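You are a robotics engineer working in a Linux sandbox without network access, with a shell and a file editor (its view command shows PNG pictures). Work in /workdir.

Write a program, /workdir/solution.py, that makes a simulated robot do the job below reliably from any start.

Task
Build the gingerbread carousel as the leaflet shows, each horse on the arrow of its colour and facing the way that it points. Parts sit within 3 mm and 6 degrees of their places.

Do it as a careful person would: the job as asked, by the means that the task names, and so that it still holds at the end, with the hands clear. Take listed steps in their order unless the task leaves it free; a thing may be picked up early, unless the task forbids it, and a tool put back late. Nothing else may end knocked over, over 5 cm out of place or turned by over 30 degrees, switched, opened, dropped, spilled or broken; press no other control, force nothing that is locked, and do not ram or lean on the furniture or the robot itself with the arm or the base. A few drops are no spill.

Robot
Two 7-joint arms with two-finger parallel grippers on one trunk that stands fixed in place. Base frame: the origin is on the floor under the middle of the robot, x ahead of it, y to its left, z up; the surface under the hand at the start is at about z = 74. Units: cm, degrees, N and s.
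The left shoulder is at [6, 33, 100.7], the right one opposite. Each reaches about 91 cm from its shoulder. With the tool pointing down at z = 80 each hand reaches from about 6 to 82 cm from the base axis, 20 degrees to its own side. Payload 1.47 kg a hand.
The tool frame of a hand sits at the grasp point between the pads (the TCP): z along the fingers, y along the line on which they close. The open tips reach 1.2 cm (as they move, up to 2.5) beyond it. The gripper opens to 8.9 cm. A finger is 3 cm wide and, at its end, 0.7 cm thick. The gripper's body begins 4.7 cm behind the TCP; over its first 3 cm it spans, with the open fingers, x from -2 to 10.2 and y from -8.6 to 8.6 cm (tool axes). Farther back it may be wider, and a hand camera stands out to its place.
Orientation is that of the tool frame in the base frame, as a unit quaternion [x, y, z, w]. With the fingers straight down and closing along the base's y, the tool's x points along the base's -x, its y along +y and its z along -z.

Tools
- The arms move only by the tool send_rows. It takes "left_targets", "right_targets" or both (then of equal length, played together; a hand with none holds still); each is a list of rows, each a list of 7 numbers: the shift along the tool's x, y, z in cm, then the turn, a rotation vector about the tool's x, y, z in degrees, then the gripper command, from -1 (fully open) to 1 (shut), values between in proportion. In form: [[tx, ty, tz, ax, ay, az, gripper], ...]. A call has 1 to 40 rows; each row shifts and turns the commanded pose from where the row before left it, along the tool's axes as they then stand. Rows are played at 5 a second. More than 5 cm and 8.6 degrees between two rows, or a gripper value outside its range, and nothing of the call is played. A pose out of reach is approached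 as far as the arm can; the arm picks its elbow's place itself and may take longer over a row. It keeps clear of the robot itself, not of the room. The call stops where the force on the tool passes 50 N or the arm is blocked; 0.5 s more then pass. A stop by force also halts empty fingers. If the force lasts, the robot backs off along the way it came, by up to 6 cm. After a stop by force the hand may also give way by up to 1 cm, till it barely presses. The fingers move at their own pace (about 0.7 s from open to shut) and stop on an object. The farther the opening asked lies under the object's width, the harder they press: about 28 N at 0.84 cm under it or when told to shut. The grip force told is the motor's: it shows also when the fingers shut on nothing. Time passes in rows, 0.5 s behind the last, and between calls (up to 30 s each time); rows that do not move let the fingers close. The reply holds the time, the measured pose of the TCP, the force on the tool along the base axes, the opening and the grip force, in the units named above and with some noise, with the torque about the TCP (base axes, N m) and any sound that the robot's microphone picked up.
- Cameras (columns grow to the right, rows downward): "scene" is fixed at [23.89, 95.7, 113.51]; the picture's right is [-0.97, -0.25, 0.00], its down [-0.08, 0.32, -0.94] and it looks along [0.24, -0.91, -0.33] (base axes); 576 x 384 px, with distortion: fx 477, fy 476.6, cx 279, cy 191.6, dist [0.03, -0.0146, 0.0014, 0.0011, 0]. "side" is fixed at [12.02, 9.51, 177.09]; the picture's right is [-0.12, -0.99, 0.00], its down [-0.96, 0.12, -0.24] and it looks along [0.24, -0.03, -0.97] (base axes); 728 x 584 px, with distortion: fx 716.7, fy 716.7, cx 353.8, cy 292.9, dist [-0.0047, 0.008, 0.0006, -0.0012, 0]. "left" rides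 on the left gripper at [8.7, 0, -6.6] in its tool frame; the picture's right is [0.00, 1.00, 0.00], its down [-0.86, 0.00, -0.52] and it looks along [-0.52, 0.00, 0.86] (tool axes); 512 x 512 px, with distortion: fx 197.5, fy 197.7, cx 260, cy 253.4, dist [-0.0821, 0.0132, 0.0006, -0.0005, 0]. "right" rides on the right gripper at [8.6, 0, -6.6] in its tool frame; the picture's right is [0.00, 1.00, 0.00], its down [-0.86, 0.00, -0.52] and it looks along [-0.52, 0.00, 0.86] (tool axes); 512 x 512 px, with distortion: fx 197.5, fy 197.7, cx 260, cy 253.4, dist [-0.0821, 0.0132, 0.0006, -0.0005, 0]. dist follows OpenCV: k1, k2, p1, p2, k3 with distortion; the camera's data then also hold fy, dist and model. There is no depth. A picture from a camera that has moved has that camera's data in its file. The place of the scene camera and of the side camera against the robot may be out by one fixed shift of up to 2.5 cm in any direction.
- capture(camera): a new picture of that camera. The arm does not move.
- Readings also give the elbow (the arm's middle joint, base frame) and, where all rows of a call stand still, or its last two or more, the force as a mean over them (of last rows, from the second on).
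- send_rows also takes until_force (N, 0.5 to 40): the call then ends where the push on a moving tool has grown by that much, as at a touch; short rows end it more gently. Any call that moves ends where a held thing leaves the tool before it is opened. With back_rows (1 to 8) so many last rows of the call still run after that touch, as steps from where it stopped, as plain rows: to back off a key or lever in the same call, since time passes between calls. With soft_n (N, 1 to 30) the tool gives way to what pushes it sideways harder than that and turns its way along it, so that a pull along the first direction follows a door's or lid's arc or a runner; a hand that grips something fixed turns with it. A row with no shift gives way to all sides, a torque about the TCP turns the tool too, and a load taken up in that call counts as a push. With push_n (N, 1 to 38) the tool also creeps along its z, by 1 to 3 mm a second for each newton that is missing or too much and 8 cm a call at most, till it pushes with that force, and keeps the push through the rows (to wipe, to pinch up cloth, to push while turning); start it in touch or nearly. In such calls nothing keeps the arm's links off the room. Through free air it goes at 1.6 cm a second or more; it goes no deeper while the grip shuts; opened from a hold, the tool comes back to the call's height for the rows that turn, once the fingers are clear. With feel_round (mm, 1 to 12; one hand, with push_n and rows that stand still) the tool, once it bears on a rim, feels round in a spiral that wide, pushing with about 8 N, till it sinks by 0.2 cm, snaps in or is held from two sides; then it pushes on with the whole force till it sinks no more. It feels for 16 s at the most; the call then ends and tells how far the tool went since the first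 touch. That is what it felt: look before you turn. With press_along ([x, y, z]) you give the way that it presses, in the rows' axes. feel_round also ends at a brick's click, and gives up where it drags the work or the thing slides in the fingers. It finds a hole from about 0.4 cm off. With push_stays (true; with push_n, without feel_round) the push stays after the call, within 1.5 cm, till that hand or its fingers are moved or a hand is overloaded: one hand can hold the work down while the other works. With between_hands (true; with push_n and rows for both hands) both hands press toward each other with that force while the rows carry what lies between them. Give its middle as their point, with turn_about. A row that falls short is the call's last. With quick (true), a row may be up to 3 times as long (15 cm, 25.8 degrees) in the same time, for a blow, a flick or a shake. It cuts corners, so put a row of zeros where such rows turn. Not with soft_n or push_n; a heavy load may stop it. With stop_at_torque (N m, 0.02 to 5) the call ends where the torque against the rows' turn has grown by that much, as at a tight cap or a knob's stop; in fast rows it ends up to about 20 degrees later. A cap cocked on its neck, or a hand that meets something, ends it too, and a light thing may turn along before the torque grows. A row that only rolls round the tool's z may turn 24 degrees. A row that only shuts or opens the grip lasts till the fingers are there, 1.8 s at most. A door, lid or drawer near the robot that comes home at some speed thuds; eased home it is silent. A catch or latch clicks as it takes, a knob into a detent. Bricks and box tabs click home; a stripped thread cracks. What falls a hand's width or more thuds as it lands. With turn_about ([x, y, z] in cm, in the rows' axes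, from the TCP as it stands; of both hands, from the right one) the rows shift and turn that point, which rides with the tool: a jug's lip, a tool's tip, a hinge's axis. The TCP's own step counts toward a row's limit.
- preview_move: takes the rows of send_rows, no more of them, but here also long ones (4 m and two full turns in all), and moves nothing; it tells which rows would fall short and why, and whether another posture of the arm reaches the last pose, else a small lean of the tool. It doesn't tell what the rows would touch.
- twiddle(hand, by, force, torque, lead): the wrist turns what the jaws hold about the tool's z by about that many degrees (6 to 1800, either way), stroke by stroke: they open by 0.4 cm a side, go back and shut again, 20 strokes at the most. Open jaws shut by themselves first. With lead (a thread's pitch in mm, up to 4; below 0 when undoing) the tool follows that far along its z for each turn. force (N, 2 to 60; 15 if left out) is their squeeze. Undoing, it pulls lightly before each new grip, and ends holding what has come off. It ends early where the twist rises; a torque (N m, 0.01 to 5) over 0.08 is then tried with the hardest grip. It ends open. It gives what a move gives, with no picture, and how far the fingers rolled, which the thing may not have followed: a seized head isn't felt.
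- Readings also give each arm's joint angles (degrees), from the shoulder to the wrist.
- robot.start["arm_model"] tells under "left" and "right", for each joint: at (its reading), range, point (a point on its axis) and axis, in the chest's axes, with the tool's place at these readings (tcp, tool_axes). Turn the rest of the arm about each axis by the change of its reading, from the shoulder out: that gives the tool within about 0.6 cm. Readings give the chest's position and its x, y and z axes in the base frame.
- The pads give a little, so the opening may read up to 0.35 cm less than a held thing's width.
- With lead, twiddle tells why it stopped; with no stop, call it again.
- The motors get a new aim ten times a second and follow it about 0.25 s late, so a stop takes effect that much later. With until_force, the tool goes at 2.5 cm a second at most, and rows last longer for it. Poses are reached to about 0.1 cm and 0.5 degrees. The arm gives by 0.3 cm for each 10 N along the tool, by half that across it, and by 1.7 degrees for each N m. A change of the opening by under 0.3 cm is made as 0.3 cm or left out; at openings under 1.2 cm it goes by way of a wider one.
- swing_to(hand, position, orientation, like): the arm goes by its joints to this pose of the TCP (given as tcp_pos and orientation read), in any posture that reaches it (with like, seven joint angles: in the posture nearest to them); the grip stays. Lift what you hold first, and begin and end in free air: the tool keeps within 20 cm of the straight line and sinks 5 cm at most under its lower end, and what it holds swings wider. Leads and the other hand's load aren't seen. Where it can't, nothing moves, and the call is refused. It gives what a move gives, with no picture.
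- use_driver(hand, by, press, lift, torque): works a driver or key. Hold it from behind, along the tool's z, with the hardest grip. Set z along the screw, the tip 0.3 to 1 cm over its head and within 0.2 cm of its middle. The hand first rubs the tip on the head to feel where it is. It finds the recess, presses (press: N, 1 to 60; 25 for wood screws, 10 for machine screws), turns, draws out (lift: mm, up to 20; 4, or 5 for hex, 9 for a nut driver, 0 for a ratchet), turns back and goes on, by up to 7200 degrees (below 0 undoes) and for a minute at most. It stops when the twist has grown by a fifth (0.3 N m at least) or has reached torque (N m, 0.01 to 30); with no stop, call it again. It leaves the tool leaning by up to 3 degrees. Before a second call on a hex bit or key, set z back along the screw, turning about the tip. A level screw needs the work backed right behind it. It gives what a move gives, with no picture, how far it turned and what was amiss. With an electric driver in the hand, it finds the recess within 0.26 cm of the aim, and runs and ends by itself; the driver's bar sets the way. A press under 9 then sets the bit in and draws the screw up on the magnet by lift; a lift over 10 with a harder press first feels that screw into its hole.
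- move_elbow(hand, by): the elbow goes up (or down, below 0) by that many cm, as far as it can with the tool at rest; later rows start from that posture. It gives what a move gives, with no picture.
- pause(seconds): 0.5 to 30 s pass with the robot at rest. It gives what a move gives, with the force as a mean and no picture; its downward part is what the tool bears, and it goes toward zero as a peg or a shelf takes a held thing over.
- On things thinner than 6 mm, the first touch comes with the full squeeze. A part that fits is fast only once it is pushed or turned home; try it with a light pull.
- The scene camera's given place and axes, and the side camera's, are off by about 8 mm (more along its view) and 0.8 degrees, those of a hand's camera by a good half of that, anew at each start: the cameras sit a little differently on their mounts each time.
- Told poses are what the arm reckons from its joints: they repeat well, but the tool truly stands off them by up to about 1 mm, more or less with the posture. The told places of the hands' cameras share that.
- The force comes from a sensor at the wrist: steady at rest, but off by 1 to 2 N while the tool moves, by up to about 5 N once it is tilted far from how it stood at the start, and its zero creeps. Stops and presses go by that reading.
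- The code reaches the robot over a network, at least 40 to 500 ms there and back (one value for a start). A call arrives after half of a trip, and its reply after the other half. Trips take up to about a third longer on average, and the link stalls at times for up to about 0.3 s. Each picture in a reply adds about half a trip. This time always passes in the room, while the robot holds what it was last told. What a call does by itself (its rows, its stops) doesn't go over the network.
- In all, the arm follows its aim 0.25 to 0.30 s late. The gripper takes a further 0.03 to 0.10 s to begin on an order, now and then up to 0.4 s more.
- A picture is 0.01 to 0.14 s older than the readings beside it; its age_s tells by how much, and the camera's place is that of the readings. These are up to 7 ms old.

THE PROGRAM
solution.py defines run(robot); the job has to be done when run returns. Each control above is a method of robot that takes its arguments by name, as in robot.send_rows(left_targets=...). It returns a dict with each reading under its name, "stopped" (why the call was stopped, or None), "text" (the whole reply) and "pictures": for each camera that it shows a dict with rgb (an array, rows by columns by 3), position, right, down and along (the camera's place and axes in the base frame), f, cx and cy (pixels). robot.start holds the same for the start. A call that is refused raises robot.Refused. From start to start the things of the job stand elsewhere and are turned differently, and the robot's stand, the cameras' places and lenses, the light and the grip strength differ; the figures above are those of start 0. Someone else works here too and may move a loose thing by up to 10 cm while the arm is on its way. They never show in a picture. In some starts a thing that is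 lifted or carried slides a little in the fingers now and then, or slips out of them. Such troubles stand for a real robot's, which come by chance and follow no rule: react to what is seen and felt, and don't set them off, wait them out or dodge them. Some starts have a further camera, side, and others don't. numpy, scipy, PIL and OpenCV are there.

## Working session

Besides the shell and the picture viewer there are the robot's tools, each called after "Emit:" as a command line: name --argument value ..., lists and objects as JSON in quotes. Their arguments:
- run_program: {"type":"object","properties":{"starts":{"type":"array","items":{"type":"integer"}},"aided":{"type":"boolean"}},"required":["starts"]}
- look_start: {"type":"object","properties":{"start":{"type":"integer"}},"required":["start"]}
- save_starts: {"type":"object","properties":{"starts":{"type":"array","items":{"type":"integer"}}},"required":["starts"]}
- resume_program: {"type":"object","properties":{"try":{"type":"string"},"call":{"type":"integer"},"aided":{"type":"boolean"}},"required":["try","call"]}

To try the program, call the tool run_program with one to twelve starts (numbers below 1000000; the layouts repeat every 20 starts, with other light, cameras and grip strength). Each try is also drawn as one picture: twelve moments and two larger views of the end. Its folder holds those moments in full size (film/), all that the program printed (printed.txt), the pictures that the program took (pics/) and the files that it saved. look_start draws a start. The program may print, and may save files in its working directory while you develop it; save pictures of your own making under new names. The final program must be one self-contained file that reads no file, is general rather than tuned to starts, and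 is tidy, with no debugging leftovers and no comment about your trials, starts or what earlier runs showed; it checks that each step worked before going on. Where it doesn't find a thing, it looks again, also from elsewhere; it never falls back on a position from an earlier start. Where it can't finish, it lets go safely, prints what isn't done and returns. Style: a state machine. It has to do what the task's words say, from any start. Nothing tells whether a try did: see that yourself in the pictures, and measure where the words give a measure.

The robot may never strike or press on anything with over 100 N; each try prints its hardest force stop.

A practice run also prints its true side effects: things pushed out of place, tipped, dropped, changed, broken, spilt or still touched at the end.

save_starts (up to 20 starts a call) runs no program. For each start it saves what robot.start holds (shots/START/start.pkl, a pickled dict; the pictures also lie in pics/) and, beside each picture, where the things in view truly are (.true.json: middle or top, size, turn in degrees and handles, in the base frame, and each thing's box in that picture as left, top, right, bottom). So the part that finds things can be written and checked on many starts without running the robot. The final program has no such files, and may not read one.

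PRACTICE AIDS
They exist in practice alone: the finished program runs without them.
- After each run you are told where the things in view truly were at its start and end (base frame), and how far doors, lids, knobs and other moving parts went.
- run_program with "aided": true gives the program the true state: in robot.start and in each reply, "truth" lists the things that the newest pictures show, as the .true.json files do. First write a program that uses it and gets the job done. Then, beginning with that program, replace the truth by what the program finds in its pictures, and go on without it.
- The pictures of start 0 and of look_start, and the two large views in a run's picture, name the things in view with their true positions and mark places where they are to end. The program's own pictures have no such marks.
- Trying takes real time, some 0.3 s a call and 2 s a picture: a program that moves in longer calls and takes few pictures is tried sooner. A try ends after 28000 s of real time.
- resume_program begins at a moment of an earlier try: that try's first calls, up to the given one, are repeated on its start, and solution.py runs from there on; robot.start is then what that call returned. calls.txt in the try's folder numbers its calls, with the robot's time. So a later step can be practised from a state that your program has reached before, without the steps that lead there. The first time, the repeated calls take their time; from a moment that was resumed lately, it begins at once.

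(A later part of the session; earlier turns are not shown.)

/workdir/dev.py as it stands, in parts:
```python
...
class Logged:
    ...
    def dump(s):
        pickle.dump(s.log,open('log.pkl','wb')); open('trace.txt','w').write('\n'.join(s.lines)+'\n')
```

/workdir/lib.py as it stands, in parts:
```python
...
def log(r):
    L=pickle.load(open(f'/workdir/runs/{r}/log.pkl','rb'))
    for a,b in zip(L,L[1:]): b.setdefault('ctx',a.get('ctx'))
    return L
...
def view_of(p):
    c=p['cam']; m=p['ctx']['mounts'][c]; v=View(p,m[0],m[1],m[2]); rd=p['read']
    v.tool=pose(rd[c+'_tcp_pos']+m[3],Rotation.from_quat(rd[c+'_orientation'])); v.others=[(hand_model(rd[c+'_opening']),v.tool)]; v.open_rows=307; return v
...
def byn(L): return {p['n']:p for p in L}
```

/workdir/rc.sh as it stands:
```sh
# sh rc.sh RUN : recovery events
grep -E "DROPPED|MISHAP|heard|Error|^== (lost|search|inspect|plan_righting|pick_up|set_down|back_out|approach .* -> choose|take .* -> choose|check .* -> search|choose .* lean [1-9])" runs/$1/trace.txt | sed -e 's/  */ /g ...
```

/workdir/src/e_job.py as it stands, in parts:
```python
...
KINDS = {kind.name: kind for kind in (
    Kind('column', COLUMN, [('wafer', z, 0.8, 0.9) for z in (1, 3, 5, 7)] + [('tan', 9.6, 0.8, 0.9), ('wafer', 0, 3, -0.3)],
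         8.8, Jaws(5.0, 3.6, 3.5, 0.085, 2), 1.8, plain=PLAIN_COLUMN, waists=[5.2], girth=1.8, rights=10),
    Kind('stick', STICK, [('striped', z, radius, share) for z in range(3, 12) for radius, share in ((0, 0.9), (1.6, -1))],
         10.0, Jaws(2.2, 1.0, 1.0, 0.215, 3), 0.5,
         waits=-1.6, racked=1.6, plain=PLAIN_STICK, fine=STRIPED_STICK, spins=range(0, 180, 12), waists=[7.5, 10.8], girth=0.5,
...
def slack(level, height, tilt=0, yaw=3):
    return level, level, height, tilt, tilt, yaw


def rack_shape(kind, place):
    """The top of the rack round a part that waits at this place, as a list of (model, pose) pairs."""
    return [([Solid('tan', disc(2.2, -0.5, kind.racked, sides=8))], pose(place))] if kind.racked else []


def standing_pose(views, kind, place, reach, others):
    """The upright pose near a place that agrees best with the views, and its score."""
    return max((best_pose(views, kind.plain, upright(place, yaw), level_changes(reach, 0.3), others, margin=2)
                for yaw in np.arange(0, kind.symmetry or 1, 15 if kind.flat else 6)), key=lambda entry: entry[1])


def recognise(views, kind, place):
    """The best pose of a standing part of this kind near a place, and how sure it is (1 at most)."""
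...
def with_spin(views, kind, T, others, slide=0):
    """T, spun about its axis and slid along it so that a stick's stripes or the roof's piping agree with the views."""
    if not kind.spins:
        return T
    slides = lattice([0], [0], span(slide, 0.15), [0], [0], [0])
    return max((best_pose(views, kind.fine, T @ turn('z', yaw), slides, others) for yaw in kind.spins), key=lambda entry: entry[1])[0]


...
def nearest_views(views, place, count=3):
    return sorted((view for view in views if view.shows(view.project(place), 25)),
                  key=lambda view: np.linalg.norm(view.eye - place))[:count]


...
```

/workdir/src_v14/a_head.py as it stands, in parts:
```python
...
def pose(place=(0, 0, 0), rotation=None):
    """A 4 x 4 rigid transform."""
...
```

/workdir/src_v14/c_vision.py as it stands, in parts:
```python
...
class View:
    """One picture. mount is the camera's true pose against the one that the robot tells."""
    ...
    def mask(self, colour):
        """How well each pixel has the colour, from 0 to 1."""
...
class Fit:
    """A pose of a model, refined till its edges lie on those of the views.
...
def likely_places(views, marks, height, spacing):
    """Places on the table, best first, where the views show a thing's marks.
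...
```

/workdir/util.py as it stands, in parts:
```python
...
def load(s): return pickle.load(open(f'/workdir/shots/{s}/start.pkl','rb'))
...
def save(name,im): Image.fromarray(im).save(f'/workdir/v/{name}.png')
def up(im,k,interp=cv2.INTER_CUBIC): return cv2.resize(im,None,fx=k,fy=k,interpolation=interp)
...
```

```bash
cd /workdir; cat > x1.py <<'E'
from lib import *
L=log('044_start102'); B=byn(L)
ps=[p for p in L if p['tag'].startswith('calibrate') and p['cam']=='right']
print([(p['n'],p['tag']) for p in ps])
ims=[up(np.asarray(p['rgb'])[:400].astype(np.uint8),1.5) for p in ps[-2:]]
save('a',np.hstack(ims))
E
python x1.py; grep -n "fit stick" runs/044_start102/trace.txt | head -20
```

```text
[(3, 'calibrate_cameras'), (5, 'calibrate_cameras'), (7, 'calibrate_cameras'), (9, 'calibrate_cameras'), (11, 'calibrate_cameras'), (14, 'calibrate_cameras'), (18, 'calibrate_cameras'), (21, 'calibrate_cameras'), (23, 'calibrate_cameras')]
60:   fit stick sup 0.54 n 111 [ 0.02   0.066  0.005  0.     0.     0.308 -0.035] rel [-11.54  -39.97   -1.595] yaw -0.1 tilt 0.0
514:   fit stick sup 0.37 n 43 [-0.028 -0.049  0.     0.     0.     0.209  0.026] rel [ 14.865 -22.352  -1.6  ] yaw -0.2 tilt 0.0
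623:   fit stick sup 0.34 n 28 [ 0.277 -0.08   0.     0.     0.     0.031 -0.012] rel [ -0.892 -30.97   -1.6  ] yaw -0.4 tilt 0.0
631:   fit stick sup 0.36 n 44 [ 0.125 -0.006  0.     0.     0.    -0.035  0.028] rel [ 15.12  -22.111  -1.6  ] yaw -0.4 tilt 0.0
706:   fit stick sup 0.67 n 25 [ 0.08   0.076  0.     0.     0.     0.062 -0.001] rel [-11.385 -39.909  -1.595] yaw 0.1 tilt 0.0
707:   fit stick sup 0.72 n 25 [-0.038 -0.11   0.     0.     0.    -0.201  0.028] rel [-11.504 -39.945  -1.594] yaw -0.2 tilt 0.0
709:   fit stick sup 0.60 n 84 [ 0.007 -0.045 -0.     0.     0.    -0.203 -0.019] rel [-11.497 -39.99   -1.595] yaw -0.4 tilt 0.0
710:   fit stick sup 0.71 n 194 [-0.017  0.01  -0.015  0.     0.     3.156 -0.   ] rel [-11.504 -39.965  -1.609] yaw 123.0 tilt 0.0
719:   fit stick sup 0.88 n 206 [ 0.019 -0.025 -0.146 -0.001  0.563  1.689  0.008] rel [2.3   7.229 2.467] yaw 151.2 tilt 0.4
720:   fit stick sup 0.89 n 205 [ 0.014 -0.026  0.05   0.012 -0.446  1.659  0.008] rel [2.301 7.23  2.47 ] yaw 151.2 tilt 0.4
721:   fit stick sup 0.89 n 206 [-0.017 -0.026 -0.024  0.01  -0.284  1.557  0.008] rel [2.297 7.225 2.445] yaw 151.3 tilt 0.3
727:   fit stick sup 0.88 n 196 [ 0.048  0.005 -0.091 -0.002 -0.033  1.077  0.004] rel [ 2.404  7.416 -0.554] yaw 150.1 tilt 0.4
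728:   fit stick sup 0.83 n 142 [ 0.037  0.003  0.046  0.012 -0.955  0.363  0.003] rel [ 2.406  7.411 -2.791] yaw 150.8 tilt 0.3
729:   fit stick sup 0.88 n 196 [ 0.044  0.004  0.01   0.004 -0.002  1.068  0.004] rel [ 2.404  7.418 -0.555] yaw 150.1 tilt 0.3
737:   fit stick sup 0.88 n 162 [-0.039 -0.064  0.196  0.846 -0.336 -1.14   0.003] rel [ 2.463  7.464 -1.378] yaw 149.1 tilt 0.8
746:   fit stick sup 0.45 n 23 [ 0.002  0.089 -0.293  0.931 -2.523  0.83  -0.003] rel [-2.796 31.769 -4.341] yaw -134.3 tilt 81.2
747:   fit stick sup 0.35 n 33 [-0.019 -0.048  0.084  2.023 -1.493 -0.409  0.001] rel [ 8.159 24.225 -3.287] yaw -138.1 tilt 84.8
748:   fit stick sup 0.52 n 17 [ 0.14   0.102 -0.146  0.323  0.166  0.605  0.003] rel [-2.888 31.612 -4.36 ] yaw -130.3 tilt 80.8
749:   fit stick sup 0.49 n 29 [-0.053 -0.185 -0.298 -3.125  1.668  2.279 -0.011] rel [-3.02  31.066 -4.465] yaw 49.1 tilt 80.2
750:   fit stick sup 0.46 n 38 [-0.379 -0.334 -0.181 -5.055  3.617  4.736  0.011] rel [-3.52  30.081 -4.671] yaw 58.9 tilt 78.4
```

View /workdir/v/a.png

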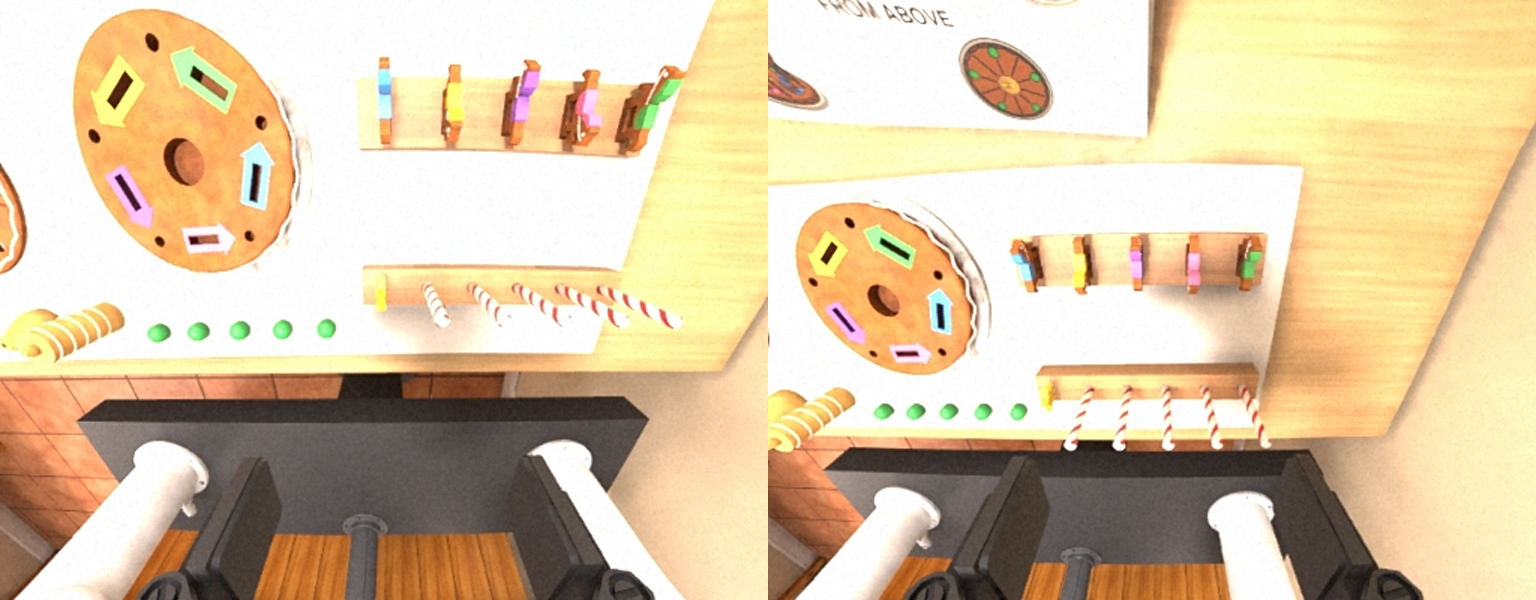

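```bash
cd /workdir; cat > x1.py <<'E'
from lib import *
L=log('044_start102'); B=byn(L)
ctx=[p for p in L if p['n']>50][0]['ctx']
ps=[p for p in L if p['tag'].startswith('calibrate')]
ov=[p for p in ps if p['cam']=='right'][-2:]+[p for p in ps if p['cam']=='left'][-2:]
for p in ov: p['ctx']=ctx
views=[view_of(p) for p in ov]
kind=KINDS['stick']
places=likely_places(views,kind.marks,78.504+kind.waits,2.2)
for pl in places:
    nv=nearest_views(views,pl)
    rack=rack_shape(kind,pl)
    T,score=standing_pose(nv,kind,pl,0.9,rack)
    fit=Fit(nv,kind.model,T,slack(.3,.02),rack)
    print(pl,len(nv),round(score,2),round(fit.support,2),fit.pose[:3,3])
ims=[np.hstack([up(v.rgb[150:330,220:490].clip(0,255).astype(np.uint8),2.5),up(np.repeat((255*v.mask('striped')[150:330,220:490,None]).astype(np.uint8),3,2),2.5)]) for v in views[:2]]
save('a',np.vstack(ims))
print(views[0].cast,[np.percentile(np.asarray(p['rgb']).max(2),88) for p in ov])
E
python x1.py
```

```text
[64.    -8.8   76.904] 1 0.43 0.26 [63.842 -9.366 76.905]
[56.    38.4   76.904] 2 0.23 0.15 [56.139 38.904 76.904]
[57.2   44.    76.904] 1 0.36 0.24 [56.957 44.104 76.904]
[54.    40.    76.904] 2 0.14 0.18 [54.421 40.448 76.904]
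[46.    42.4   76.904] 2 0.37 0.27 [46.409 42.196 76.904]
[54.4   42.4   76.904] 2 0.17 0.14 [55.427 42.937 76.904]
[54.    45.2   76.904] 2 0.23 0.12 [53.507 44.987 76.904]
[ 52.    -19.6    76.904] 2 0.21 0.18 [ 52.02  -19.723  76.903]
[ 37.6   -27.2    76.904] 2 0.41 0.54 [ 37.32  -27.434  76.909]
[46.4   35.6   76.904] 2 0.26 0.17 [46.662 35.098 76.904]
[56.    46.8   76.904] 2 0.15 0.13 [55.968 46.727 76.904]
[1. 1. 1.] [np.float64(255.0), np.float64(255.0), np.float64(200.0), np.float64(182.0)]
```

View /workdir/v/a.png

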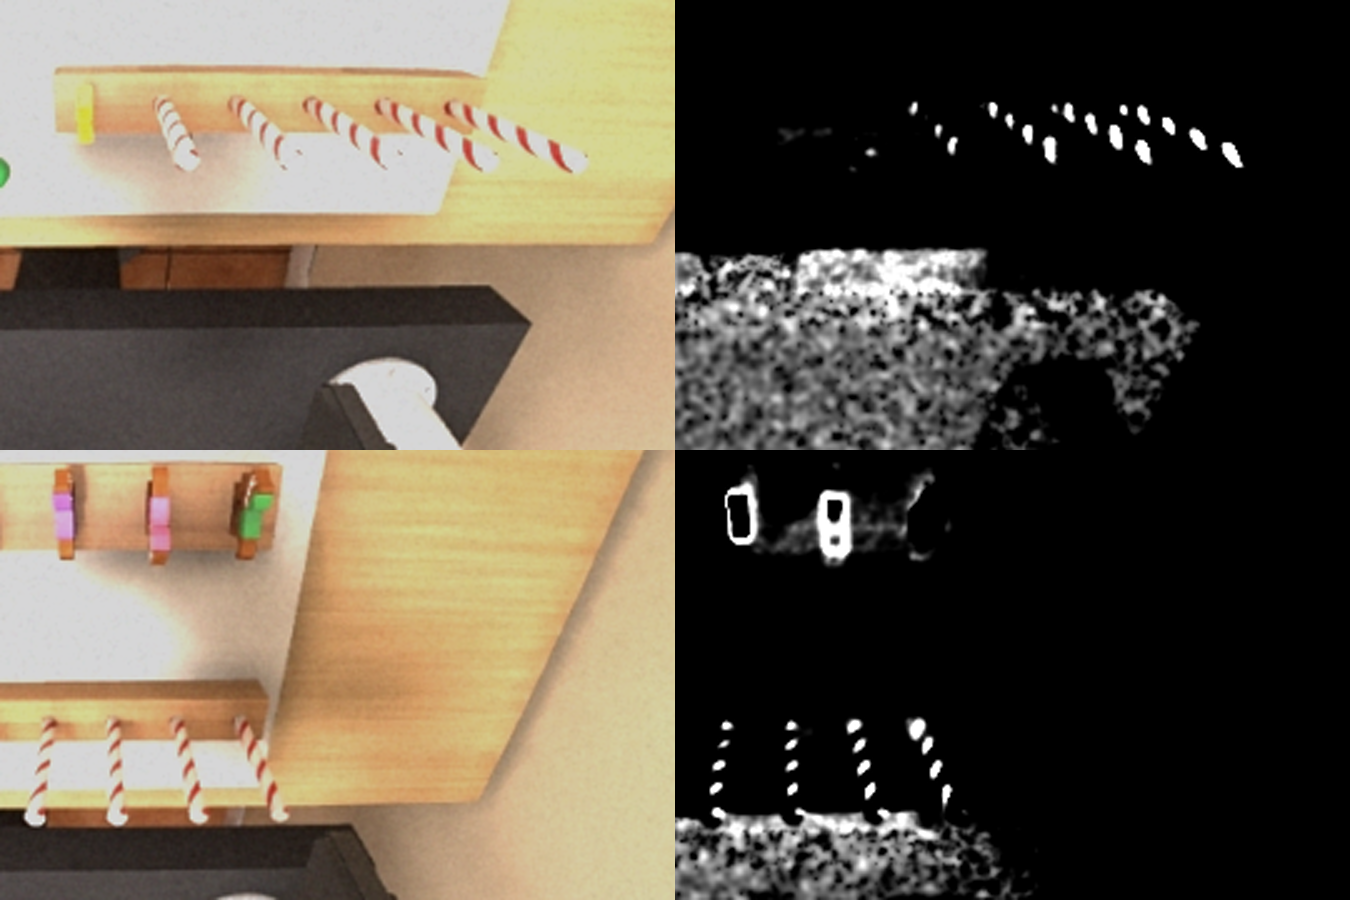

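```bash
cd /workdir; ls runs | awk -F_ '{print $1}' | uniq -c | tr '\n' ';'; echo; for r in runs/*; do [ -f $r/log.pkl ] && echo -n "$(basename $r) "; done; echo; cat devrun.py | head -60; cat off.py; du -sh runs; df -h /workdir | tail -1
```

```text
      1 002;      1 003;      1 004;      2 005;      1 006;      3 007;      4 008;      1 009;      1 010;      1 011;      1 012;      1 013;      1 014;      1 015;      1 016;      1 017;      1 018;      1 019;      1 020;      1 021;      1 022;      1 023;      1 024;      1 025;      1 026;      1 027;      1 028;      1 029;      2 030;      4 031;     12 032;     12 033;     12 034;      1 035;     12 036;     10 037;      1 038;      1 039;      1 040;      1 041;     12 042;      1 043;      8 044;
002_start0 003_start0 004_start0 005_start0 005_start1 008_start0 008_start1 008_start19 008_start3 009_start7 010_start0 014_start5 015_start0 016_start0 017_start0 018_start0 019_start0 020_start0 021_start0 022_start1 023_start22 024_start23 025_start1 026_start1 027_start1 028_start1 029_start24 030_start25 030_start26 031_start26 031_start27 031_start28 031_start29 032_start30 032_start31 032_start32 032_start33 032_start34 032_start35 032_start36 032_start37 032_start38 032_start39 032_start40 032_start41 033_start42 033_start43 033_start44 033_start45 033_start46 033_start48 033_start49 033_start50 033_start51 033_start52 033_start53 034_start54 034_start55 034_start56 034_start57 034_start58 034_start59 034_start60 034_start61 034_start62 034_start63 034_start64 034_start65 035_start55 036_start66 036_start67 036_start68 036_start69 036_start70 036_start71 036_start72 036_start73 036_start74 036_start75 036_start76 036_start77 037_start78 037_start79 037_start80 037_start81 037_start82 037_start83 037_start84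 037_start85 037_start86 037_start87 038_start85 039_start87 040_start83 041_start78 043_start78 044_start100 044_start101 044_start102 044_start103 044_start104 044_start105 044_start106 044_start107 
import traceback, base64, zlib
def snapshot(job):
    d={k:v for k,v in job.__dict__.items() if k not in('robot','arms','arm','parked','parts','part','base_model','cur','views','racks','jaws')}
    arms=[{k:v for k,v in a.__dict__.items() if k not in('robot','readings')} for a in job.arms]
    parts=[{k:v for k,v in p.__dict__.items() if k!='kind'} for p in job.parts]
    return dict(d=d,racks=[(k.name,p) for k,p in job.racks],edge=job.part is not None and job.jaws is not None and next((n for n in('edge_jaws',) if job.jaws is getattr(job.part.kind,n)),None),arms=arms,parts=parts,arm=job.arms.index(job.arm),parked=[job.arms.index(a) for a in job.parked],part=job.parts.index(job.part) if job.part else None,
                colours=[p.kind.name.split()[0] for p in sorted((p for p in job.parts if 'horse' in p.kind.name),key=lambda p:np.arctan2(p.seat[1,3],p.seat[0,3])%(2*np.pi))],readings={k:v for k,v in job.arms[0].readings.items() if k not in('pictures',)})
def restore(r,S):
    r.start={**S['readings'],**r.start}
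    if 'cone' in S['colours']: S['colours']=list(ARROW_COLOURS)
    job=Job(r); job.__dict__.update({k:v for k,v in S['d'].items() if not hasattr(Job,k)}); job.base_model=base_model(S['colours']); job.parts=list_parts(S['colours'])
    for a,x in zip(job.arms,S['arms']): a.__dict__.update(x)
    match=[min(range(len(S['parts'])),key=lambda i:np.linalg.norm(S['parts'][i]['seat'][:3,3]-p.seat[:3,3])) for p in job.parts]
    if S['part'] is not None: S['part']=match.index(S['part'])
    for p,x in zip(job.parts,[S['parts'][i] for i in match]): p.__dict__.update({k:v for k,v in x.items() if k!='seat' or x['placed']})
    kinds={p.kind.name:p.kind for p in job.parts}
    if 'racks' in S: job.racks=[(kinds[k],p) for k,p in S['racks']]
    else: job.board=job.base; job.racks=[(p.kind,p.pose[:3,3]) for p in job.parts if p.kind.racked and p.pose is not None]
    if S['part'] is not None: k=job.parts[S['part']].kind; job.jaws=getattr(k,S['edge']) if isinstance(S.get('edge'),str) else k.jaws
    job.arm=job.arms[S['arm']]; job.parked={job.arms[i] for i in S['parked']}; job.part=None if S['part'] is None else job.parts[S['part']]
    return job
def run(robot):
    r=Logged(robot)
    if 'STATE' in globals():
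        S=pickle.loads(zlib.decompress(base64.b64decode(STATE))); job=restore(r,S); state=getattr(job,S['state']); r.n=S['n']
    else: job=Job(r); state=job.find_base
    r.job=job
    if 'hook' in globals(): hook(job,r); state=getattr(job,state.__name__)
    init=Fit.__init__
    names={id(m):n for n,k in KINDS.items() for m in(k.model,k.fine)}
    def fit(s,views,model,guess,slack,*a,**k):
        init(s,views,model,guess,slack,*a,**k); name=names.get(id(model),'base' if len(model)==22 else 'horse')
        if s.support>.35 or not r.tag.startswith(('calib','search')):
            rel=s.pose if job.base is None else inverse(job.base)@s.pose
            r.say('fit',name,f'sup {s.support:.2f} n {s.count}',s.change,'rel',rel[:3,3],f'yaw {yaw_of(rel):.1f} tilt {tilt_of(rel):.1f}')
        if r.log: r.log[-1].setdefault('fits',[]).append(dict(name=name,pose=s.pose,guess=guess,sup=s.support,uv=s.contours[-1].view.project(apply(s.pose,s.contours[-1].points)),w=s.contours[-1].weight,e=s.contours[-1].errors(s.pose)))
    Fit.__init__=fit
    states={}
    try:
        while state:
            name=state.__name__; r.tag=name+(' '+job.part.kind.name if job.part else ''); t=time.process_time(); n0=len(r.log); S=None
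            if job.arm is not None: S=snapshot(job); S.update(state=name,n=r.n); S=pickle.loads(pickle.dumps(S)); states[r.n,name]=S
            try: nxt=state()
            except (Mishap,r.Refused) as e:
                print('Stopped:',e); r.say('MISHAP',e); nxt=job.give_up if name not in('give_up','finish') else None
            extra=''
            if name in('enter','sink') and job.grasp is not None: extra=f'miss {job.miss()}'
            if name in('take','line_up','enter') and job.grasp is not None: extra+=f' grasp {unstep(job.grasp@turn("x",180))[:3]} tilt {tilt_of(job.grasp):.1f}'
            if name=='plan_righting' and job.put is not None: extra=f'{job.arm.side} pick {job.pick[:3,3]} y{yaw_of(job.pick):.0f} p{pitch_of(job.pick):.0f} put {job.put[:3,3]} y{yaw_of(job.put):.0f} p{pitch_of(job.put):.0f} {job.lean}'
            if name in('inspect','set_down') and job.part.pose is not None: extra=f'mid {apply(job.part.pose,(0,0,job.part.kind.height/2))} axis {job.part.pose[:3,2]} y {job.part.pose[:3,1]}'
            if name=='choose' and nxt==job.approach: extra=f'{job.part.kind.name} {job.arm.side} {job.pick_yaw:.0f} {job.place_yaw:.0f} lean {job.lean}'
            if name in('calibrate_cameras','search'): extra=str([(p.kind.name,None if p.pose is None else ((inverse(job.base)@p.pose)[:2,3].round(1).tolist(),round(yaw_of(p.pose)))) for p in job.parts if not p.placed])+str([(unstep(a.mount),a.offset,a.eye_offset) for a in job.arms])+str(job.base[:3,3])
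            r.lines.append(f'== {r.tag} -> {nxt and nxt.__name__} n {r.n} cpu {time.process_time()-t:.1f} {extra}')
            for p in r.log[n0:]: p['ctx']=dict(mounts={a.side:(a.mount,a.eye_offset,a.cast,a.offset) for a in job.arms},base=job.base,grasp=job.grasp,before=S)
            state=nxt
            if 'STOP' in globals() and STOP(job,r,state): break
    except BaseException:
        r.lines.append(traceback.format_exc()); raise
    finally:
        r.dump(); pickle.dump(states,open('states.pkl','wb')); print('real',round(time.time()-r.t0),'s')
from lib import *
import json,os
from PIL import Image
def pics(run):
    out=[]
    for f in sorted(glob.glob(f'runs/{run}/pics/*.png')):
        n,cam=os.path.basename(f)[:-4].split('_'); p=json.load(open(f[:-4]+'.json')); p.update(n=int(n),cam=cam,file=f); out.append(p)
    return out
def V(p,*a):
    return View({**p,'rgb':np.array(Image.open(p['file']).convert('RGB'))},*a)
BM=base_model(list(ARROW_COLOURS))
def calib(P,cam,base):
    fits=[]; guess=base
    for p in [p for p in P if p['cam']==cam and p['n']>0][:7]:
        v=V(p); T,_=best_pose([v],BM,guess,level_changes(3,0.25,span(3,3)),margin=2)
        f=Fit([v],BM,T,(1,1,1,2,2,2),reaches=(4,3,2,1.5))
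        if f.support>.6: fits.append((v,f)); guess=at_height(base,f.pose[2,3])
    m,b,mis=calibrate(fits,base); return m,b,np.median([v.cast for v,_ in fits],axis=0),mis
13G	runs
/dev/vda        252G   15G   68G  18% /
```

```bash
cd /workdir; for r in runs/03[2-7]* runs/04[24]*; do [ -f $r/trace.txt ] || continue; l=$(grep -m1 "^== calibrate_cameras -> choose" $r/trace.txt | grep -o "('[a-z ]*', None)" | tr -d "(',)" | sed 's/ None//' | tr '\n' ' '); [ -n "$l" ] && echo "$(basename $r): $l"; done; echo; for r in runs/042*; do echo -n "$(basename $r) $(wc -l < $r/calls.txt) "; done; echo; head -c 1500 runs/042_start88/calls.txt; ls runs/042_start88 runs/042_start88/pics | head -30
```

```text
044_start102: stick stick stick stick 

042_start88 479 042_start89 453 042_start90 438 042_start91 446 042_start92 301 042_start93 448 042_start94 441 042_start95 451 042_start96 433 042_start97 467 042_start98 461 042_start99 466 
1 4.7 s swing_to
2 11.0 s swing_to
3 11.5 s capture
4 15.7 s swing_to
5 16.2 s capture
6 18.7 s swing_to
7 19.1 s capture
8 21.5 s swing_to
9 22.0 s capture
10 26.0 s swing_to
11 26.4 s capture
12 29.3 s swing_to
13 31.2 s send_rows
14 31.7 s capture
15 34.7 s send_rows
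16 39.0 s swing_to
17 40.9 s send_rows
18 41.3 s capture
19 44.6 s send_rows
20 46.9 s swing_to
21 47.4 s capture
22 49.3 s swing_to
23 49.7 s capture
24 52.2 s swing_to
25 56.2 s swing_to
26 56.6 s capture
27 60.5 s swing_to
28 60.8 s capture
29 63.0 s swing_to
30 63.5 s capture
31 65.7 s swing_to
32 66.1 s capture
33 70.3 s swing_to
34 70.7 s capture
35 74.0 s swing_to
36 76.7 s send_rows
37 77.1 s capture
38 79.9 s send_rows
39 84.3 s swing_to
40 86.2 s send_rows
41 86.6 s capture
42 89.6 s send_rows
43 91.6 s swing_to
44 92.0 s capture
45 94.1 s swing_to
46 94.4 s capture
47 111.8 s swing_to
48 114.4 s swing_to
49 114.8 s capture
50 118.2 s send_rows
51 118.5 s capture
52 122.2 s send_rows
53 123.6 s send_rows
54 125.4 s send_rows
55 127.1 s send_rows
56 132.6 s send_rows
57 135.4 s send_rows
58 135.8 s capture
59 138.9 s send_rows
60 140.2 s send_rows
61 143.8 s send_rows
62 145.5 s send_rows
63 145.9 s capture
64 150.3 s send_rows
65 151.7 s send_rows
66 153.6 s send_rows
67 154.0 s capture
68 156.4 s send_rows
69 159.5 s swing_to
70 160.0 s capture
71 163.1 s send_rows
72 163.5 s capture
73 167.1 s send_rows
74 168.5 s send_rows
75 170.2 s send_rows
76 171.9 s send_rows
77 179.9 s send_rows
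78 182.8 s sruns/042_start88:
calls.txt
film
film.png
pics
printed.txt
solution.py

runs/042_start88/pics:
000_left.json
000_left.png
000_right.json
000_right.png
000_scene.json
000_scene.png
000_side.json
000_side.png
004_right.json
004_right.png
006_right.json
006_right.png
009_right.json
009_right.png
012_right.json
012_right.png
014_right.json
014_right.png
018_right.json
018_right.png
024_right.json
```

```bash
cd /workdir; cat > x1.py <<'E'
from lib import *
import os
out={}
for d in sorted(glob.glob('runs/03[2-7]*')+glob.glob('runs/044*')):
    r=os.path.basename(d)
    if not os.path.exists(d+'/log.pkl') or r.startswith('035'): continue
    L=log(r)
    ps=[p for p in L if p['tag'].startswith('calibrate')]
    nxt=[p for p in L if p['tag'].startswith('approach')]
    if not ps or not nxt: continue
    ctx=nxt[0]['ctx']
    ov=[p for p in ps if p['cam']=='right'][-2:]+[p for p in ps if p['cam']=='left'][-2:]
    for p in ov: p['ctx']=dict(mounts=ctx['mounts']); p.pop('fits',None)
    poses=[q['pose'] for q in ctx['before']['parts']]
    out[r]=dict(ov=ov,base=ctx['before']['d']['base'],poses=poses)
pickle.dump(out,open('overviews.pkl','wb')); print(len(out))
E
time python x1.py
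```

```text
65
real	0m42.385s
user	0m5.981s
sys	0m23.924s
```

```bash
cd /workdir; cat > x2.py <<'E'
from lib import *
import sys
O=pickle.load(open('overviews.pkl','rb'))
O['044_start102']['poses'][6:11]=[pose((37.25,y,76.904)) for y in(-27.43,-22.8,-18.2,-13.6,-9.0)]
kind=KINDS['stick']
old=View.mask
def variant(name):
    def mask(self,colour):
        if colour!='striped' or name=='old': return old(self,colour)
        if colour not in self.masks:
            m=old(self,colour)
            if name=='close': m=cv2.morphologyEx(m,cv2.MORPH_CLOSE,cv2.getStructuringElement(cv2.MORPH_ELLIPSE,(9,9)))
            if name=='blur': m=np.tanh(2.5*cv2.GaussianBlur(m,(0,0),1.5))
            if name=='rosy':
                m=cv2.morphologyEx(np.maximum(m,0),cv2.MORPH_CLOSE,cv2.getStructuringElement(cv2.MORPH_ELLIPSE,(13,13)))
            self.masks[colour]=m
        return self.masks[colour]
    return mask
def test(r):
    o=O[r]; views=[view_of(p) for p in o['ov']]; true=np.array([T[:3,3] for T in o['poses'][6:11]])
    places=likely_places(views,kind.marks,o['base'][2,3]+kind.waits,2.2)
    good=np.zeros(5); bad=0; rank=0
    for i,pl in enumerate(places):
        nv=nearest_views(views,pl)
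        if not nv: continue
        T,s=recognise(nv,kind,pl); d=np.linalg.norm(true[:,:2]-T[:2,3],axis=1)
        if d.min()<.8: good[d.argmin()]=max(good[d.argmin()],s); rank=i
        else: bad=max(bad,s)
    return good,bad,rank
if __name__=='__main__':
    View.mask=variant(sys.argv[1])
    res=[]
    for r in O:
        g,b,k=test(r); res.append((g.min(),b,k,r))
    res.sort()
    print(sys.argv[1],'worst true',[(r[-3:],round(g,2)) for g,b,k,r in res[:8]],'median',round(np.median([x[0] for x in res]),2))
    print(' worst false',[(r[-3:],round(b,2),round(g,2)) for g,b,k,r in sorted(res,key=lambda x:-x[1])[:6]],'rank',sorted(x[2] for x in res)[-6:])
E
export OMP_NUM_THREADS=1; (python x2.py old > a.txt &  python x2.py close > b.txt; wait); cat a.txt b.txt
```

```text
old worst true [('102', np.float64(0.0)), ('t49', np.float64(0.26)), ('106', np.float64(0.26)), ('t79', np.float64(0.27)), ('t42', np.float64(0.27)), ('t36', np.float64(0.27)), ('t57', np.float64(0.28)), ('t55', np.float64(0.29))] median 0.34
 worst false [('t68', 0.14, np.float64(0.35)), ('t33', 0.14, np.float64(0.36)), ('t52', 0.14, np.float64(0.33)), ('t45', 0.14, np.float64(0.35)), ('104', 0.14, np.float64(0.41)), ('t82', 0.14, np.float64(0.34))] rank [7, 7, 7, 8, 8, 9]
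close worst true [('102', np.float64(0.0)), ('t57', np.float64(0.31)), ('t42', np.float64(0.31)), ('t49', np.float64(0.31)), ('t36', np.float64(0.31)), ('t54', np.float64(0.32)), ('t79', np.float64(0.33)), ('t59', np.float64(0.33))] median 0.38
 worst false [('102', 0.38, np.float64(0.0)), ('t44', 0.18, np.float64(0.36)), ('t33', 0.16, np.float64(0.41)), ('t59', 0.14, np.float64(0.33)), ('t45', 0.13, np.float64(0.41)), ('107', 0.13, np.float64(0.34))] rank [4, 5, 5, 5, 7, 9]
```

```bash
cd /workdir; cat > x1.py <<'E'
from x2 import *
o=O['044_start102']
for name in('close','rosy','blur'):
    View.mask=variant(name)
    views=[view_of(p) for p in o['ov']]
    places=likely_places(views,kind.marks,o['base'][2,3]+kind.waits,2.2)
    print(name)
    for pl in places:
        nv=nearest_views(views,pl)
        rack=rack_shape(kind,pl)
        T,score=standing_pose(nv,kind,pl,0.9,rack)
        fit=Fit(nv,kind.model,T,slack(.3,.02),rack)
        print(' ',pl,len(nv),round(score,2),round(fit.support,2),fit.pose[:3,3],round(score*fit.support,2))
E
python x1.py
```

```text
close
  [57.2   43.6   76.904] 1 0.38 1.0 [56.52  42.555 76.903] 0.38
  [ 52.    -20.     76.904] 2 0.26 0.16 [ 52.015 -19.727  76.903] 0.04
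  [ 37.2   -22.8    76.904] 2 0.57 0.54 [ 37.317 -22.802  76.909] 0.3
  [56.    38.4   76.904] 2 0.24 0.1 [56.085 38.659 76.904] 0.02
  [64.    -8.8   76.904] 1 0.42 0.26 [63.842 -9.366 76.904] 0.11
  [54.    40.    76.904] 2 0.11 0.18 [54.043 41.257 76.903] 0.02
  [55.6   46.8   76.904] 2 0.14 0.12 [55.85  46.679 76.904] 0.02
  [ 37.6   -27.2    76.904] 2 0.57 0.54 [ 37.32  -27.434  76.909] 0.31
  [ 53.2   -15.6    76.904] 2 0.2 0.19 [ 52.157 -15.98   76.904] 0.04
  [ 37.2   -18.4    76.904] 2 0.46 0.45 [ 37.308 -18.172  76.906] 0.21
  [46.    42.4   76.904] 2 0.36 0.25 [45.644 42.225 76.904] 0.09
  [54.    42.4   76.904] 2 0.2 0.19 [54.844 42.211 76.904] 0.04
  [46.    20.8   76.904] 3 0.17 0.06 [45.278 21.943 76.905] 0.01
  [52.8   44.4   76.904] 2 0.18 0.12 [52.957 44.59  76.905] 0.02
rosy
  [ 37.6   -22.8    76.904] 2 0.61 0.52 [ 37.322 -22.796  76.909] 0.32
  [ 52.8   -15.6    76.904] 2 0.31 0.14 [ 53.393 -16.01   76.904] 0.04
  [64.    -8.8   76.904] 1 0.39 0.26 [63.842 -9.366 76.904] 0.1
  [ 37.2   -27.6    76.904] 2 0.62 0.55 [ 37.313 -27.442  76.909] 0.34
  [57.2   43.6   76.904] 1 0.34 0.28 [57.008 43.968 76.904] 0.09
  [ 37.2   -18.4    76.904] 2 0.54 0.45 [ 37.308 -18.172  76.906] 0.25
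  [ 52.    -20.     76.904] 2 0.24 0.16 [ 52.015 -19.727  76.903] 0.04
  [56.    38.4   76.904] 2 0.23 0.1 [56.085 38.659 76.904] 0.02
  [55.6   46.8   76.904] 2 0.14 0.12 [55.85  46.679 76.904] 0.02
  [54.    40.    76.904] 2 0.11 0.11 [52.856 40.821 76.904] 0.01
  [45.6   21.6   76.904] 3 0.19 0.07 [45.343 21.748 76.905] 0.01
  [46.    42.4   76.904] 2 0.31 0.25 [45.644 42.225 76.904] 0.08
  [54.    42.4   76.904] 2 0.2 0.19 [54.844 42.211 76.904] 0.04
  [52.8   44.4   76.904] 2 0.19 0.14 [52.704 44.358 76.904] 0.03
blur
  [57.2   44.    76.904] 1 0.41 0.14 [57.052 43.647 76.904] 0.06
  [56.    38.4   76.904] 2 0.31 0.15 [56.139 38.904 76.904] 0.05
  [54.4   42.4   76.904] 2 0.22 0.14 [55.427 42.937 76.904] 0.03
  [64.    -8.8   76.904] 1 0.41 0.26 [63.842 -9.366 76.904] 0.1
  [56.    46.8   76.904] 2 0.2 0.13 [55.968 46.728 76.904] 0.03
  [ 37.6   -27.2    76.904] 2 0.49 0.54 [ 37.32  -27.434  76.909] 0.26
  [54.    40.    76.904] 2 0.15 0.12 [53.95  41.317 76.903] 0.02
  [57.6   40.8   76.904] 1 0.39 0.11 [57.065 41.442 76.904] 0.04
  [46.    42.4   76.904] 2 0.31 0.28 [46.112 42.225 76.903] 0.09
  [54.4   45.2   76.904] 2 0.25 0.12 [53.53  44.958 76.904] 0.03
  [ 37.2   -22.8    76.904] 2 0.42 0.54 [ 37.317 -22.802  76.909] 0.23
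  [50.4   36.4   76.904] 2 0.26 0.08 [50.19  35.696 76.903] 0.02
  [ 53.6   -16.     76.904] 2 0.23 0.11 [ 53.002 -15.354  76.904] 0.03
  [ 37.2   -18.4    76.904] 2 0.39 0.45 [ 37.308 -18.172  76.906] 0.18
```

```bash
cd /workdir; cat > x1.py <<'E'
from x2 import *
import x2
o=O['044_start102']
for name in('rosy',):
    View.mask=variant(name)
    views=[view_of(p) for p in o['ov']]
    for y in(-9.0,-13.6,-18.2):
      for vs in (views[:1],views[1:2],views[:2]):
        pl=np.array([37.3,y,76.904])
        rack=rack_shape(kind,pl)
        T,score=standing_pose(vs,kind,pl,0.9,rack)
        fit=Fit(vs,kind.model,T,slack(.3,.02),rack)
        f2=Fit(vs,kind.fine,with_spin(vs,kind,T,rack),slack(.3,.02,yaw=8),rack)
        print(' ',pl,len(vs),round(score,2),round(fit.support,2),fit.pose[:3,3],round(score*fit.support,2),'fine',round(f2.support,2))
    print(likely_places(views[1:2],kind.marks,76.904,2.2))
v=views[0]
ims=[np.hstack([up(v.rgb[180:310,250:400].clip(0,255).astype(np.uint8),3)]+[up(np.repeat((255*v.mask(c)[180:310,250:400,None]).astype(np.uint8),3,2),3) for c in('striped','rosy')]) for v in views[:2]]
save('a',np.vstack(ims))
print(np.asarray(o['ov'][0]['rgb'])[188:218:2,291])
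E
python x1.py
```

```text
  [37.3   -9.    76.904] 1 0.08 0.8 [37.4   -8.897 76.904] 0.06 fine 0.66
  [37.3   -9.    76.904] 1 0.54 0.46 [36.987 -8.929 76.904] 0.25 fine 0.62
  [37.3   -9.    76.904] 2 0.34 0.61 [37.182 -9.006 76.907] 0.2 fine 0.63
  [ 37.3   -13.6    76.904] 1 0.24 0.41 [ 38.154 -12.553  76.903] 0.1 fine 0.42
  [ 37.3   -13.6    76.904] 1 0.5 0.5 [ 37.021 -13.592  76.907] 0.25 fine 0.57
  [ 37.3   -13.6    76.904] 2 0.34 0.42 [ 37.237 -13.627  76.907] 0.15 fine 0.53
  [ 37.3   -18.2    76.904] 1 0.53 0.46 [ 37.301 -18.18   76.904] 0.25 fine 0.66
  [ 37.3   -18.2    76.904] 1 0.5 0.48 [ 37.057 -18.186  76.907] 0.24 fine 0.51
  [ 37.3   -18.2    76.904] 2 0.51 0.44 [ 37.323 -18.155  76.906] 0.23 fine 0.59
[array([ 52.8  , -15.6  ,  76.904]), array([ 52.4  , -20.   ,  76.904]), array([ 37.6  , -22.8  ,  76.904]), array([ 37.6  , -27.2  ,  76.904]), array([64.   , -8.8  , 76.904]), array([ 37.2  , -18.4  ,  76.904]), array([ 35.2  , -23.6  ,  76.904]), array([ 40.   , -26.   ,  76.904]), array([36.4  , -8.8  , 76.904]), array([ 35.6  , -28.4  ,  76.904]), array([ 36.4  , -13.6  ,  76.904]), array([ 40.   , -22.   ,  76.904]), array([ 38.8  , -14.   ,  76.904]), array([63.6  , -6.4  , 76.904])]
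[[255 219 151]
 [255 211 147]
 [250 186 129]
 [242 185 133]
 [255 229 191]
 [246 207 175]
 [255 255 245]
 [255 255 254]
 [255 241 227]
 [216 180 166]
 [255 255 245]
 [255 255 251]
 [255 255 250]
 [255 255 250]
 [214 178 159]]
```

View /workdir/v/a.png

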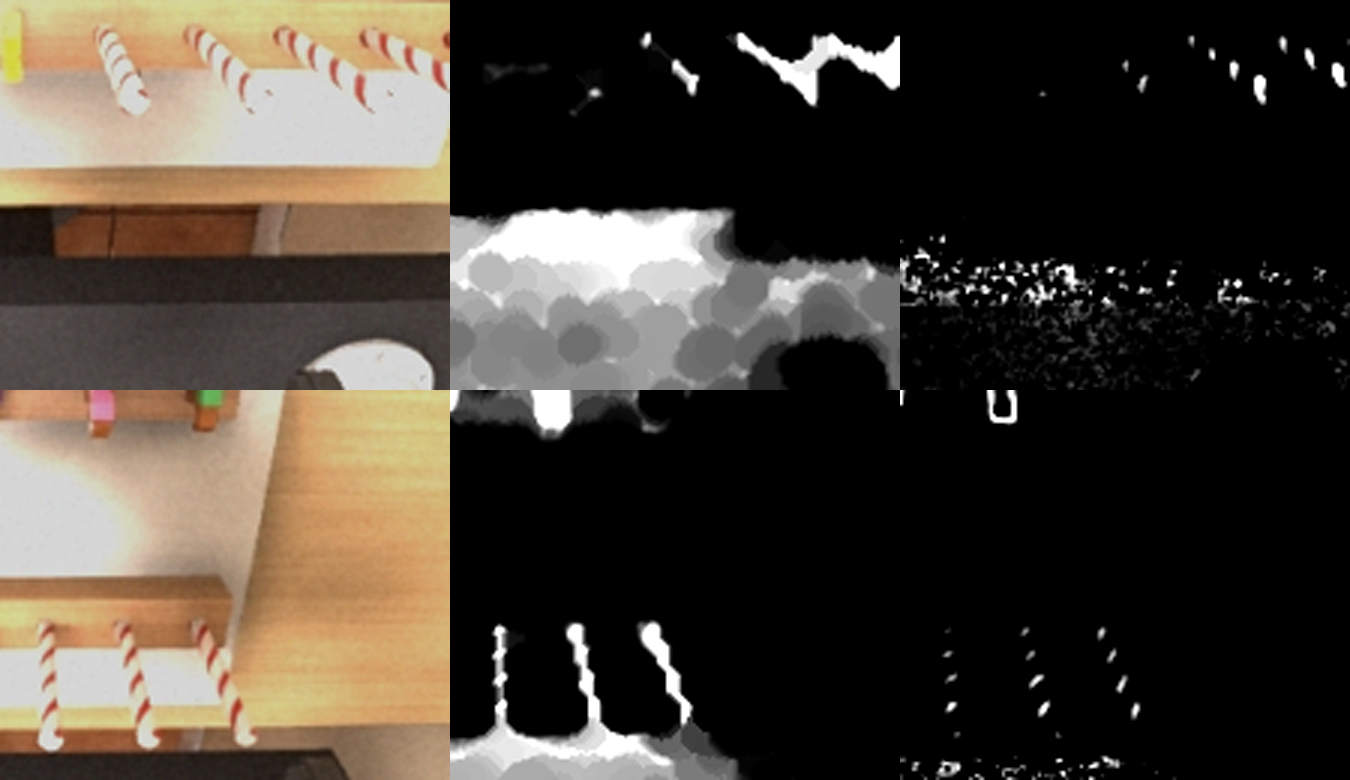

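```bash
cd /workdir; sh rc.sh 044_start107 170 | head -70; cat runs/044_start107/printed.txt | cut -c1-200; grep -E "^== (check|release|search) gumdrop" runs/044_start107/trace.txt | cut -c1-100
```

```text
back_out yellow -> enter n 63 
back_out yellow -> enter n 70 
back_out yellow -> enter n 77 
back_out yellow -> enter n 85 
back_out yellow -> enter n 93 
back_out yellow -> enter n 101 
back_out yellow -> enter n 109 
back_out yellow -> enter n 116 
back_out yellow -> enter n 123 
check yellow -> search n 135 
search yellow -> inspect n 143
inspect yellow -> choose n 154 mid [53.3 8.4 81.5] axis [ 0. -0. 1.] y [-0.7 -0.6 -0. ]
 DROPPED blue 7 [ 2.9 -17.5 4.9]
search blue -> inspect n 240
inspect blue -> choose n 251 mid [ 51.5 -12.8 79.0] axis [ 0. -0. 1.] y [-0.0 1. 0. ]
#345 t702.7 [carry stick] send_rows right 20 [38.6, -8.3, 96.4] e(-2.8 -24.6 0.0) F[-0.2, 0.2, 0.8] o1.9 g0.0 ['heard: thud']
 DROPPED stick 15 [ -9.7 -12.9 8.0]
search stick -> inspect n 355
inspect stick -> choose n 366 mid [38.2 -1.2 75.9] axis [-0.0 -0.9 0.0] y [-0.6 0.0 -0.7]
plan_righting stick -> pick_up n 368 left pick [38.1 -2.9 78.1] y-94 p-0 put [36.9 45.3 78.1] y30 p-0 None
pick_up stick -> set_down n 376 
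set_down stick -> inspect n 384 mid [36.1 44.8 77.4] axis [0.8 0.4 0.2] y [ 0.5 -0.4 -0.7]
inspect stick -> choose n 396 mid [35.6 44.5 75.9 ] axis [-0.8 -0.5 -0.0] y [-0.2 0.4 -0.8]
plan_righting stick -> pick_up n 396 left pick [37.3 45.6 78.5] y34 p35 put [37.5 -0.7 83.3] y-60 p-55 -54.6
pick_up stick -> set_down n 404 
set_down stick -> choose n 412 mid [38.8 -3.0 81.3] axis [0. 0. 1.] y [-0.5 0.8 0. ]
approach stick -> choose n 417 
search stick -> inspect n 424
inspect stick -> choose n 435 mid [38.8 -2.9 81.6] axis [-0. 0. 1.] y [-0.9 0.3 -0. ]
approach stick -> choose n 440 
search stick -> inspect n 447
inspect stick -> choose n 458 mid [38.8 -3. 81.5] axis [0. 0. 1.] y [-0.9 0.4 0. ]
#557 t1220.6 [carry roof] send_rows left 22 [45.5, 29.8, 97.1] e(9.6 18.1 -0.0) F[-0.7, 0.9, -0.5] o4.9 g0.1 ['heard: thud']
 DROPPED roof 17 [-2.2 25.0 15.4]
search roof -> inspect n 567
inspect roof -> choose n 578 mid [45.1 29.6 78.2] axis [-0.0 0.1 0.9] y [-0.0 0.9 -0.1 ]
#650 t1458.1 [carry gumdrop] send_rows left 13 [31.3, 9.6, 87.7] e(-10.1 -6.6 -6.0) F[-1.3, 0.6, -0.3] o3.2 g0.0 ['heard: thud']
 DROPPED gumdrop 8 [-16.7 5.1 6.5]
search gumdrop -> inspect n 662
inspect gumdrop -> choose n 673 mid [31.2 9.8 76.6] axis [-0. -0. 1.] y [-0.1 0.9 0. ]
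#772 t1701.9 [carry star] send_rows left 23 [40.8, -3.8, 101.0] e(-6.9 -15.4 0.0) F[-1.4, 0.7, -0.6] o1.7 g0.1 ['heard: thud']
 DROPPED star 18 [-7.4 -8.4 17.0]
search star -> inspect n 783
inspect star -> choose n 794 mid [43.1 -0.5 76.3] axis [0.5 0.7 0.2] y [ 0.0 0.2 -0.9]
plan_righting star -> pick_up n 794 right pick [43.4 -0.1 78.8] y54 p-55 put [31.4 2.3 78.9] y120 p-55 None
pick_up star -> search n 812 
#813 t1787.3 [search star] send_rows right 9 [43.3, -0.1, 100.3] e(-0.0 -0.0 -0.0) F[-1.2, 1.0, 1.2] o4.6 g0.1 ['heard: thud']
search star -> inspect n 819
inspect star -> choose n 830 mid [42.9 -0.6 76.0] axis [0.7 0.6 0. ] y [-0. -0. 1.]
plan_righting star -> put_off n 830 right pick [43.4 -0.1 78.8] y54 p-55 put [31.4 2.3 78.9] y120 p-55 None
 MISHAP the star lies where it cannot be picked up
The blue horse has left the fingers.
The stick has left the fingers.
The roof has left the fingers.
The gumdrop has left the fingers.
The star has left the fingers.
Stopped: the star lies where it cannot be picked up
Not done: star
real 3642 s
== release gumdrop -> check n 619 cpu 0.0 
== check gumdrop -> choose n 620 cpu 1.1 
== release gumdrop -> check n 640 cpu 0.0 
== check gumdrop -> choose n 641 cpu 1.2 
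== search gumdrop -> inspect n 662 cpu 9.2 [('gumdrop', ([-16.6, -1.9], 12)), ('gumdrop', ([-16.2, -
== release gumdrop -> check n 692 cpu 0.0 
== check gumdrop -> choose n 693 cpu 1.2 
== release gumdrop -> check n 714 cpu 0.0 
== check gumdrop -> choose n 715 cpu 1.2 
== release gumdrop -> check n 740 cpu 0.0 
== check gumdrop -> choose n 741 cpu 1.1 
```

```bash
cd /workdir; cat extra.py; cat > x1.py <<'E'
from lib import *
from PIL import Image
fs=sorted(glob.glob('runs/044_start107/film/*.png')); print(fs)
ims=[np.array(Image.open(f).convert('RGB')) for f in fs[-4:]]
print(ims[0].shape)
save('a',np.vstack([np.hstack(ims[:2]),np.hstack(ims[2:])]))
E
python x1.py
```

```text
def hook(job,r):
    rng=np.random.default_rng(int(abs(r.start['right_tcp_pos'][0]*100)+abs(r.start['left_tcp_pos'][1]*1000))+SEED)
    victims=[job.parts[i] for i in VICTIMS] if job.parts else None
    carry=Job.carry; giveup=Job.give_up; state={}
    def patched(self):
        if 'v' not in state: state['v']=victims if victims is not None else [self.parts[int(rng.choice(c))] for c in ([0,1,2,3,4],[5,6,7,8,9,10],[11],[12,13,14,15,16,17,17,17],[18])]
        arm=self.arm
        if self.part in state['v']:
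            state['v'].remove(self.part)
            def send(rows,**g):
                del arm.send
                k=int(rng.integers(len(rows)//4,len(rows)-1)); j=rows[0][6]; rows=[list(x) for x in rows[:k]]
                arm.send(rows[:k]+[[0]*6+[max(-1,j-0.25)]]*5); out=arm.send([[0]*6+[j]]*2)
                r.say('DROPPED',self.part.kind.name,k,(inverse(self.board)@arm.tool@self.grasp)[:3,3]); return out
            arm.send=send
        return carry(self)
    patched.__name__='carry'; Job.carry=patched
    def give_up(self):
        if self.grasp is not None or self.part is None or self.part.placed: return giveup(self)
        r.say('SKIPPED',self.part.kind.name); p=self.part
        if 'horse' not in p.kind.name and p.kind.name!='gumdrop': return giveup(self)
        self.parts[self.parts.index(p)].placed=True; return self.choose
    Job.give_up=give_up
SEED=3; VICTIMS=[]
['runs/044_start107/film/00_0s.png', 'runs/044_start107/film/01_51s.png', 'runs/044_start107/film/02_103s.png', 'runs/044_start107/film/03_169s.png', 'runs/044_start107/film/04_235s.png', 'runs/044_start107/film/05_428s.png', 'runs/044_start107/film/06_614s.png', 'runs/044_start107/film/07_889s.png', 'runs/044_start107/film/08_1052s.png', 'runs/044_start107/film/09_1322s.png', 'runs/044_start107/film/10_1544s.png', 'runs/044_start107/film/11_1839s.png']
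(400, 640, 3)
```

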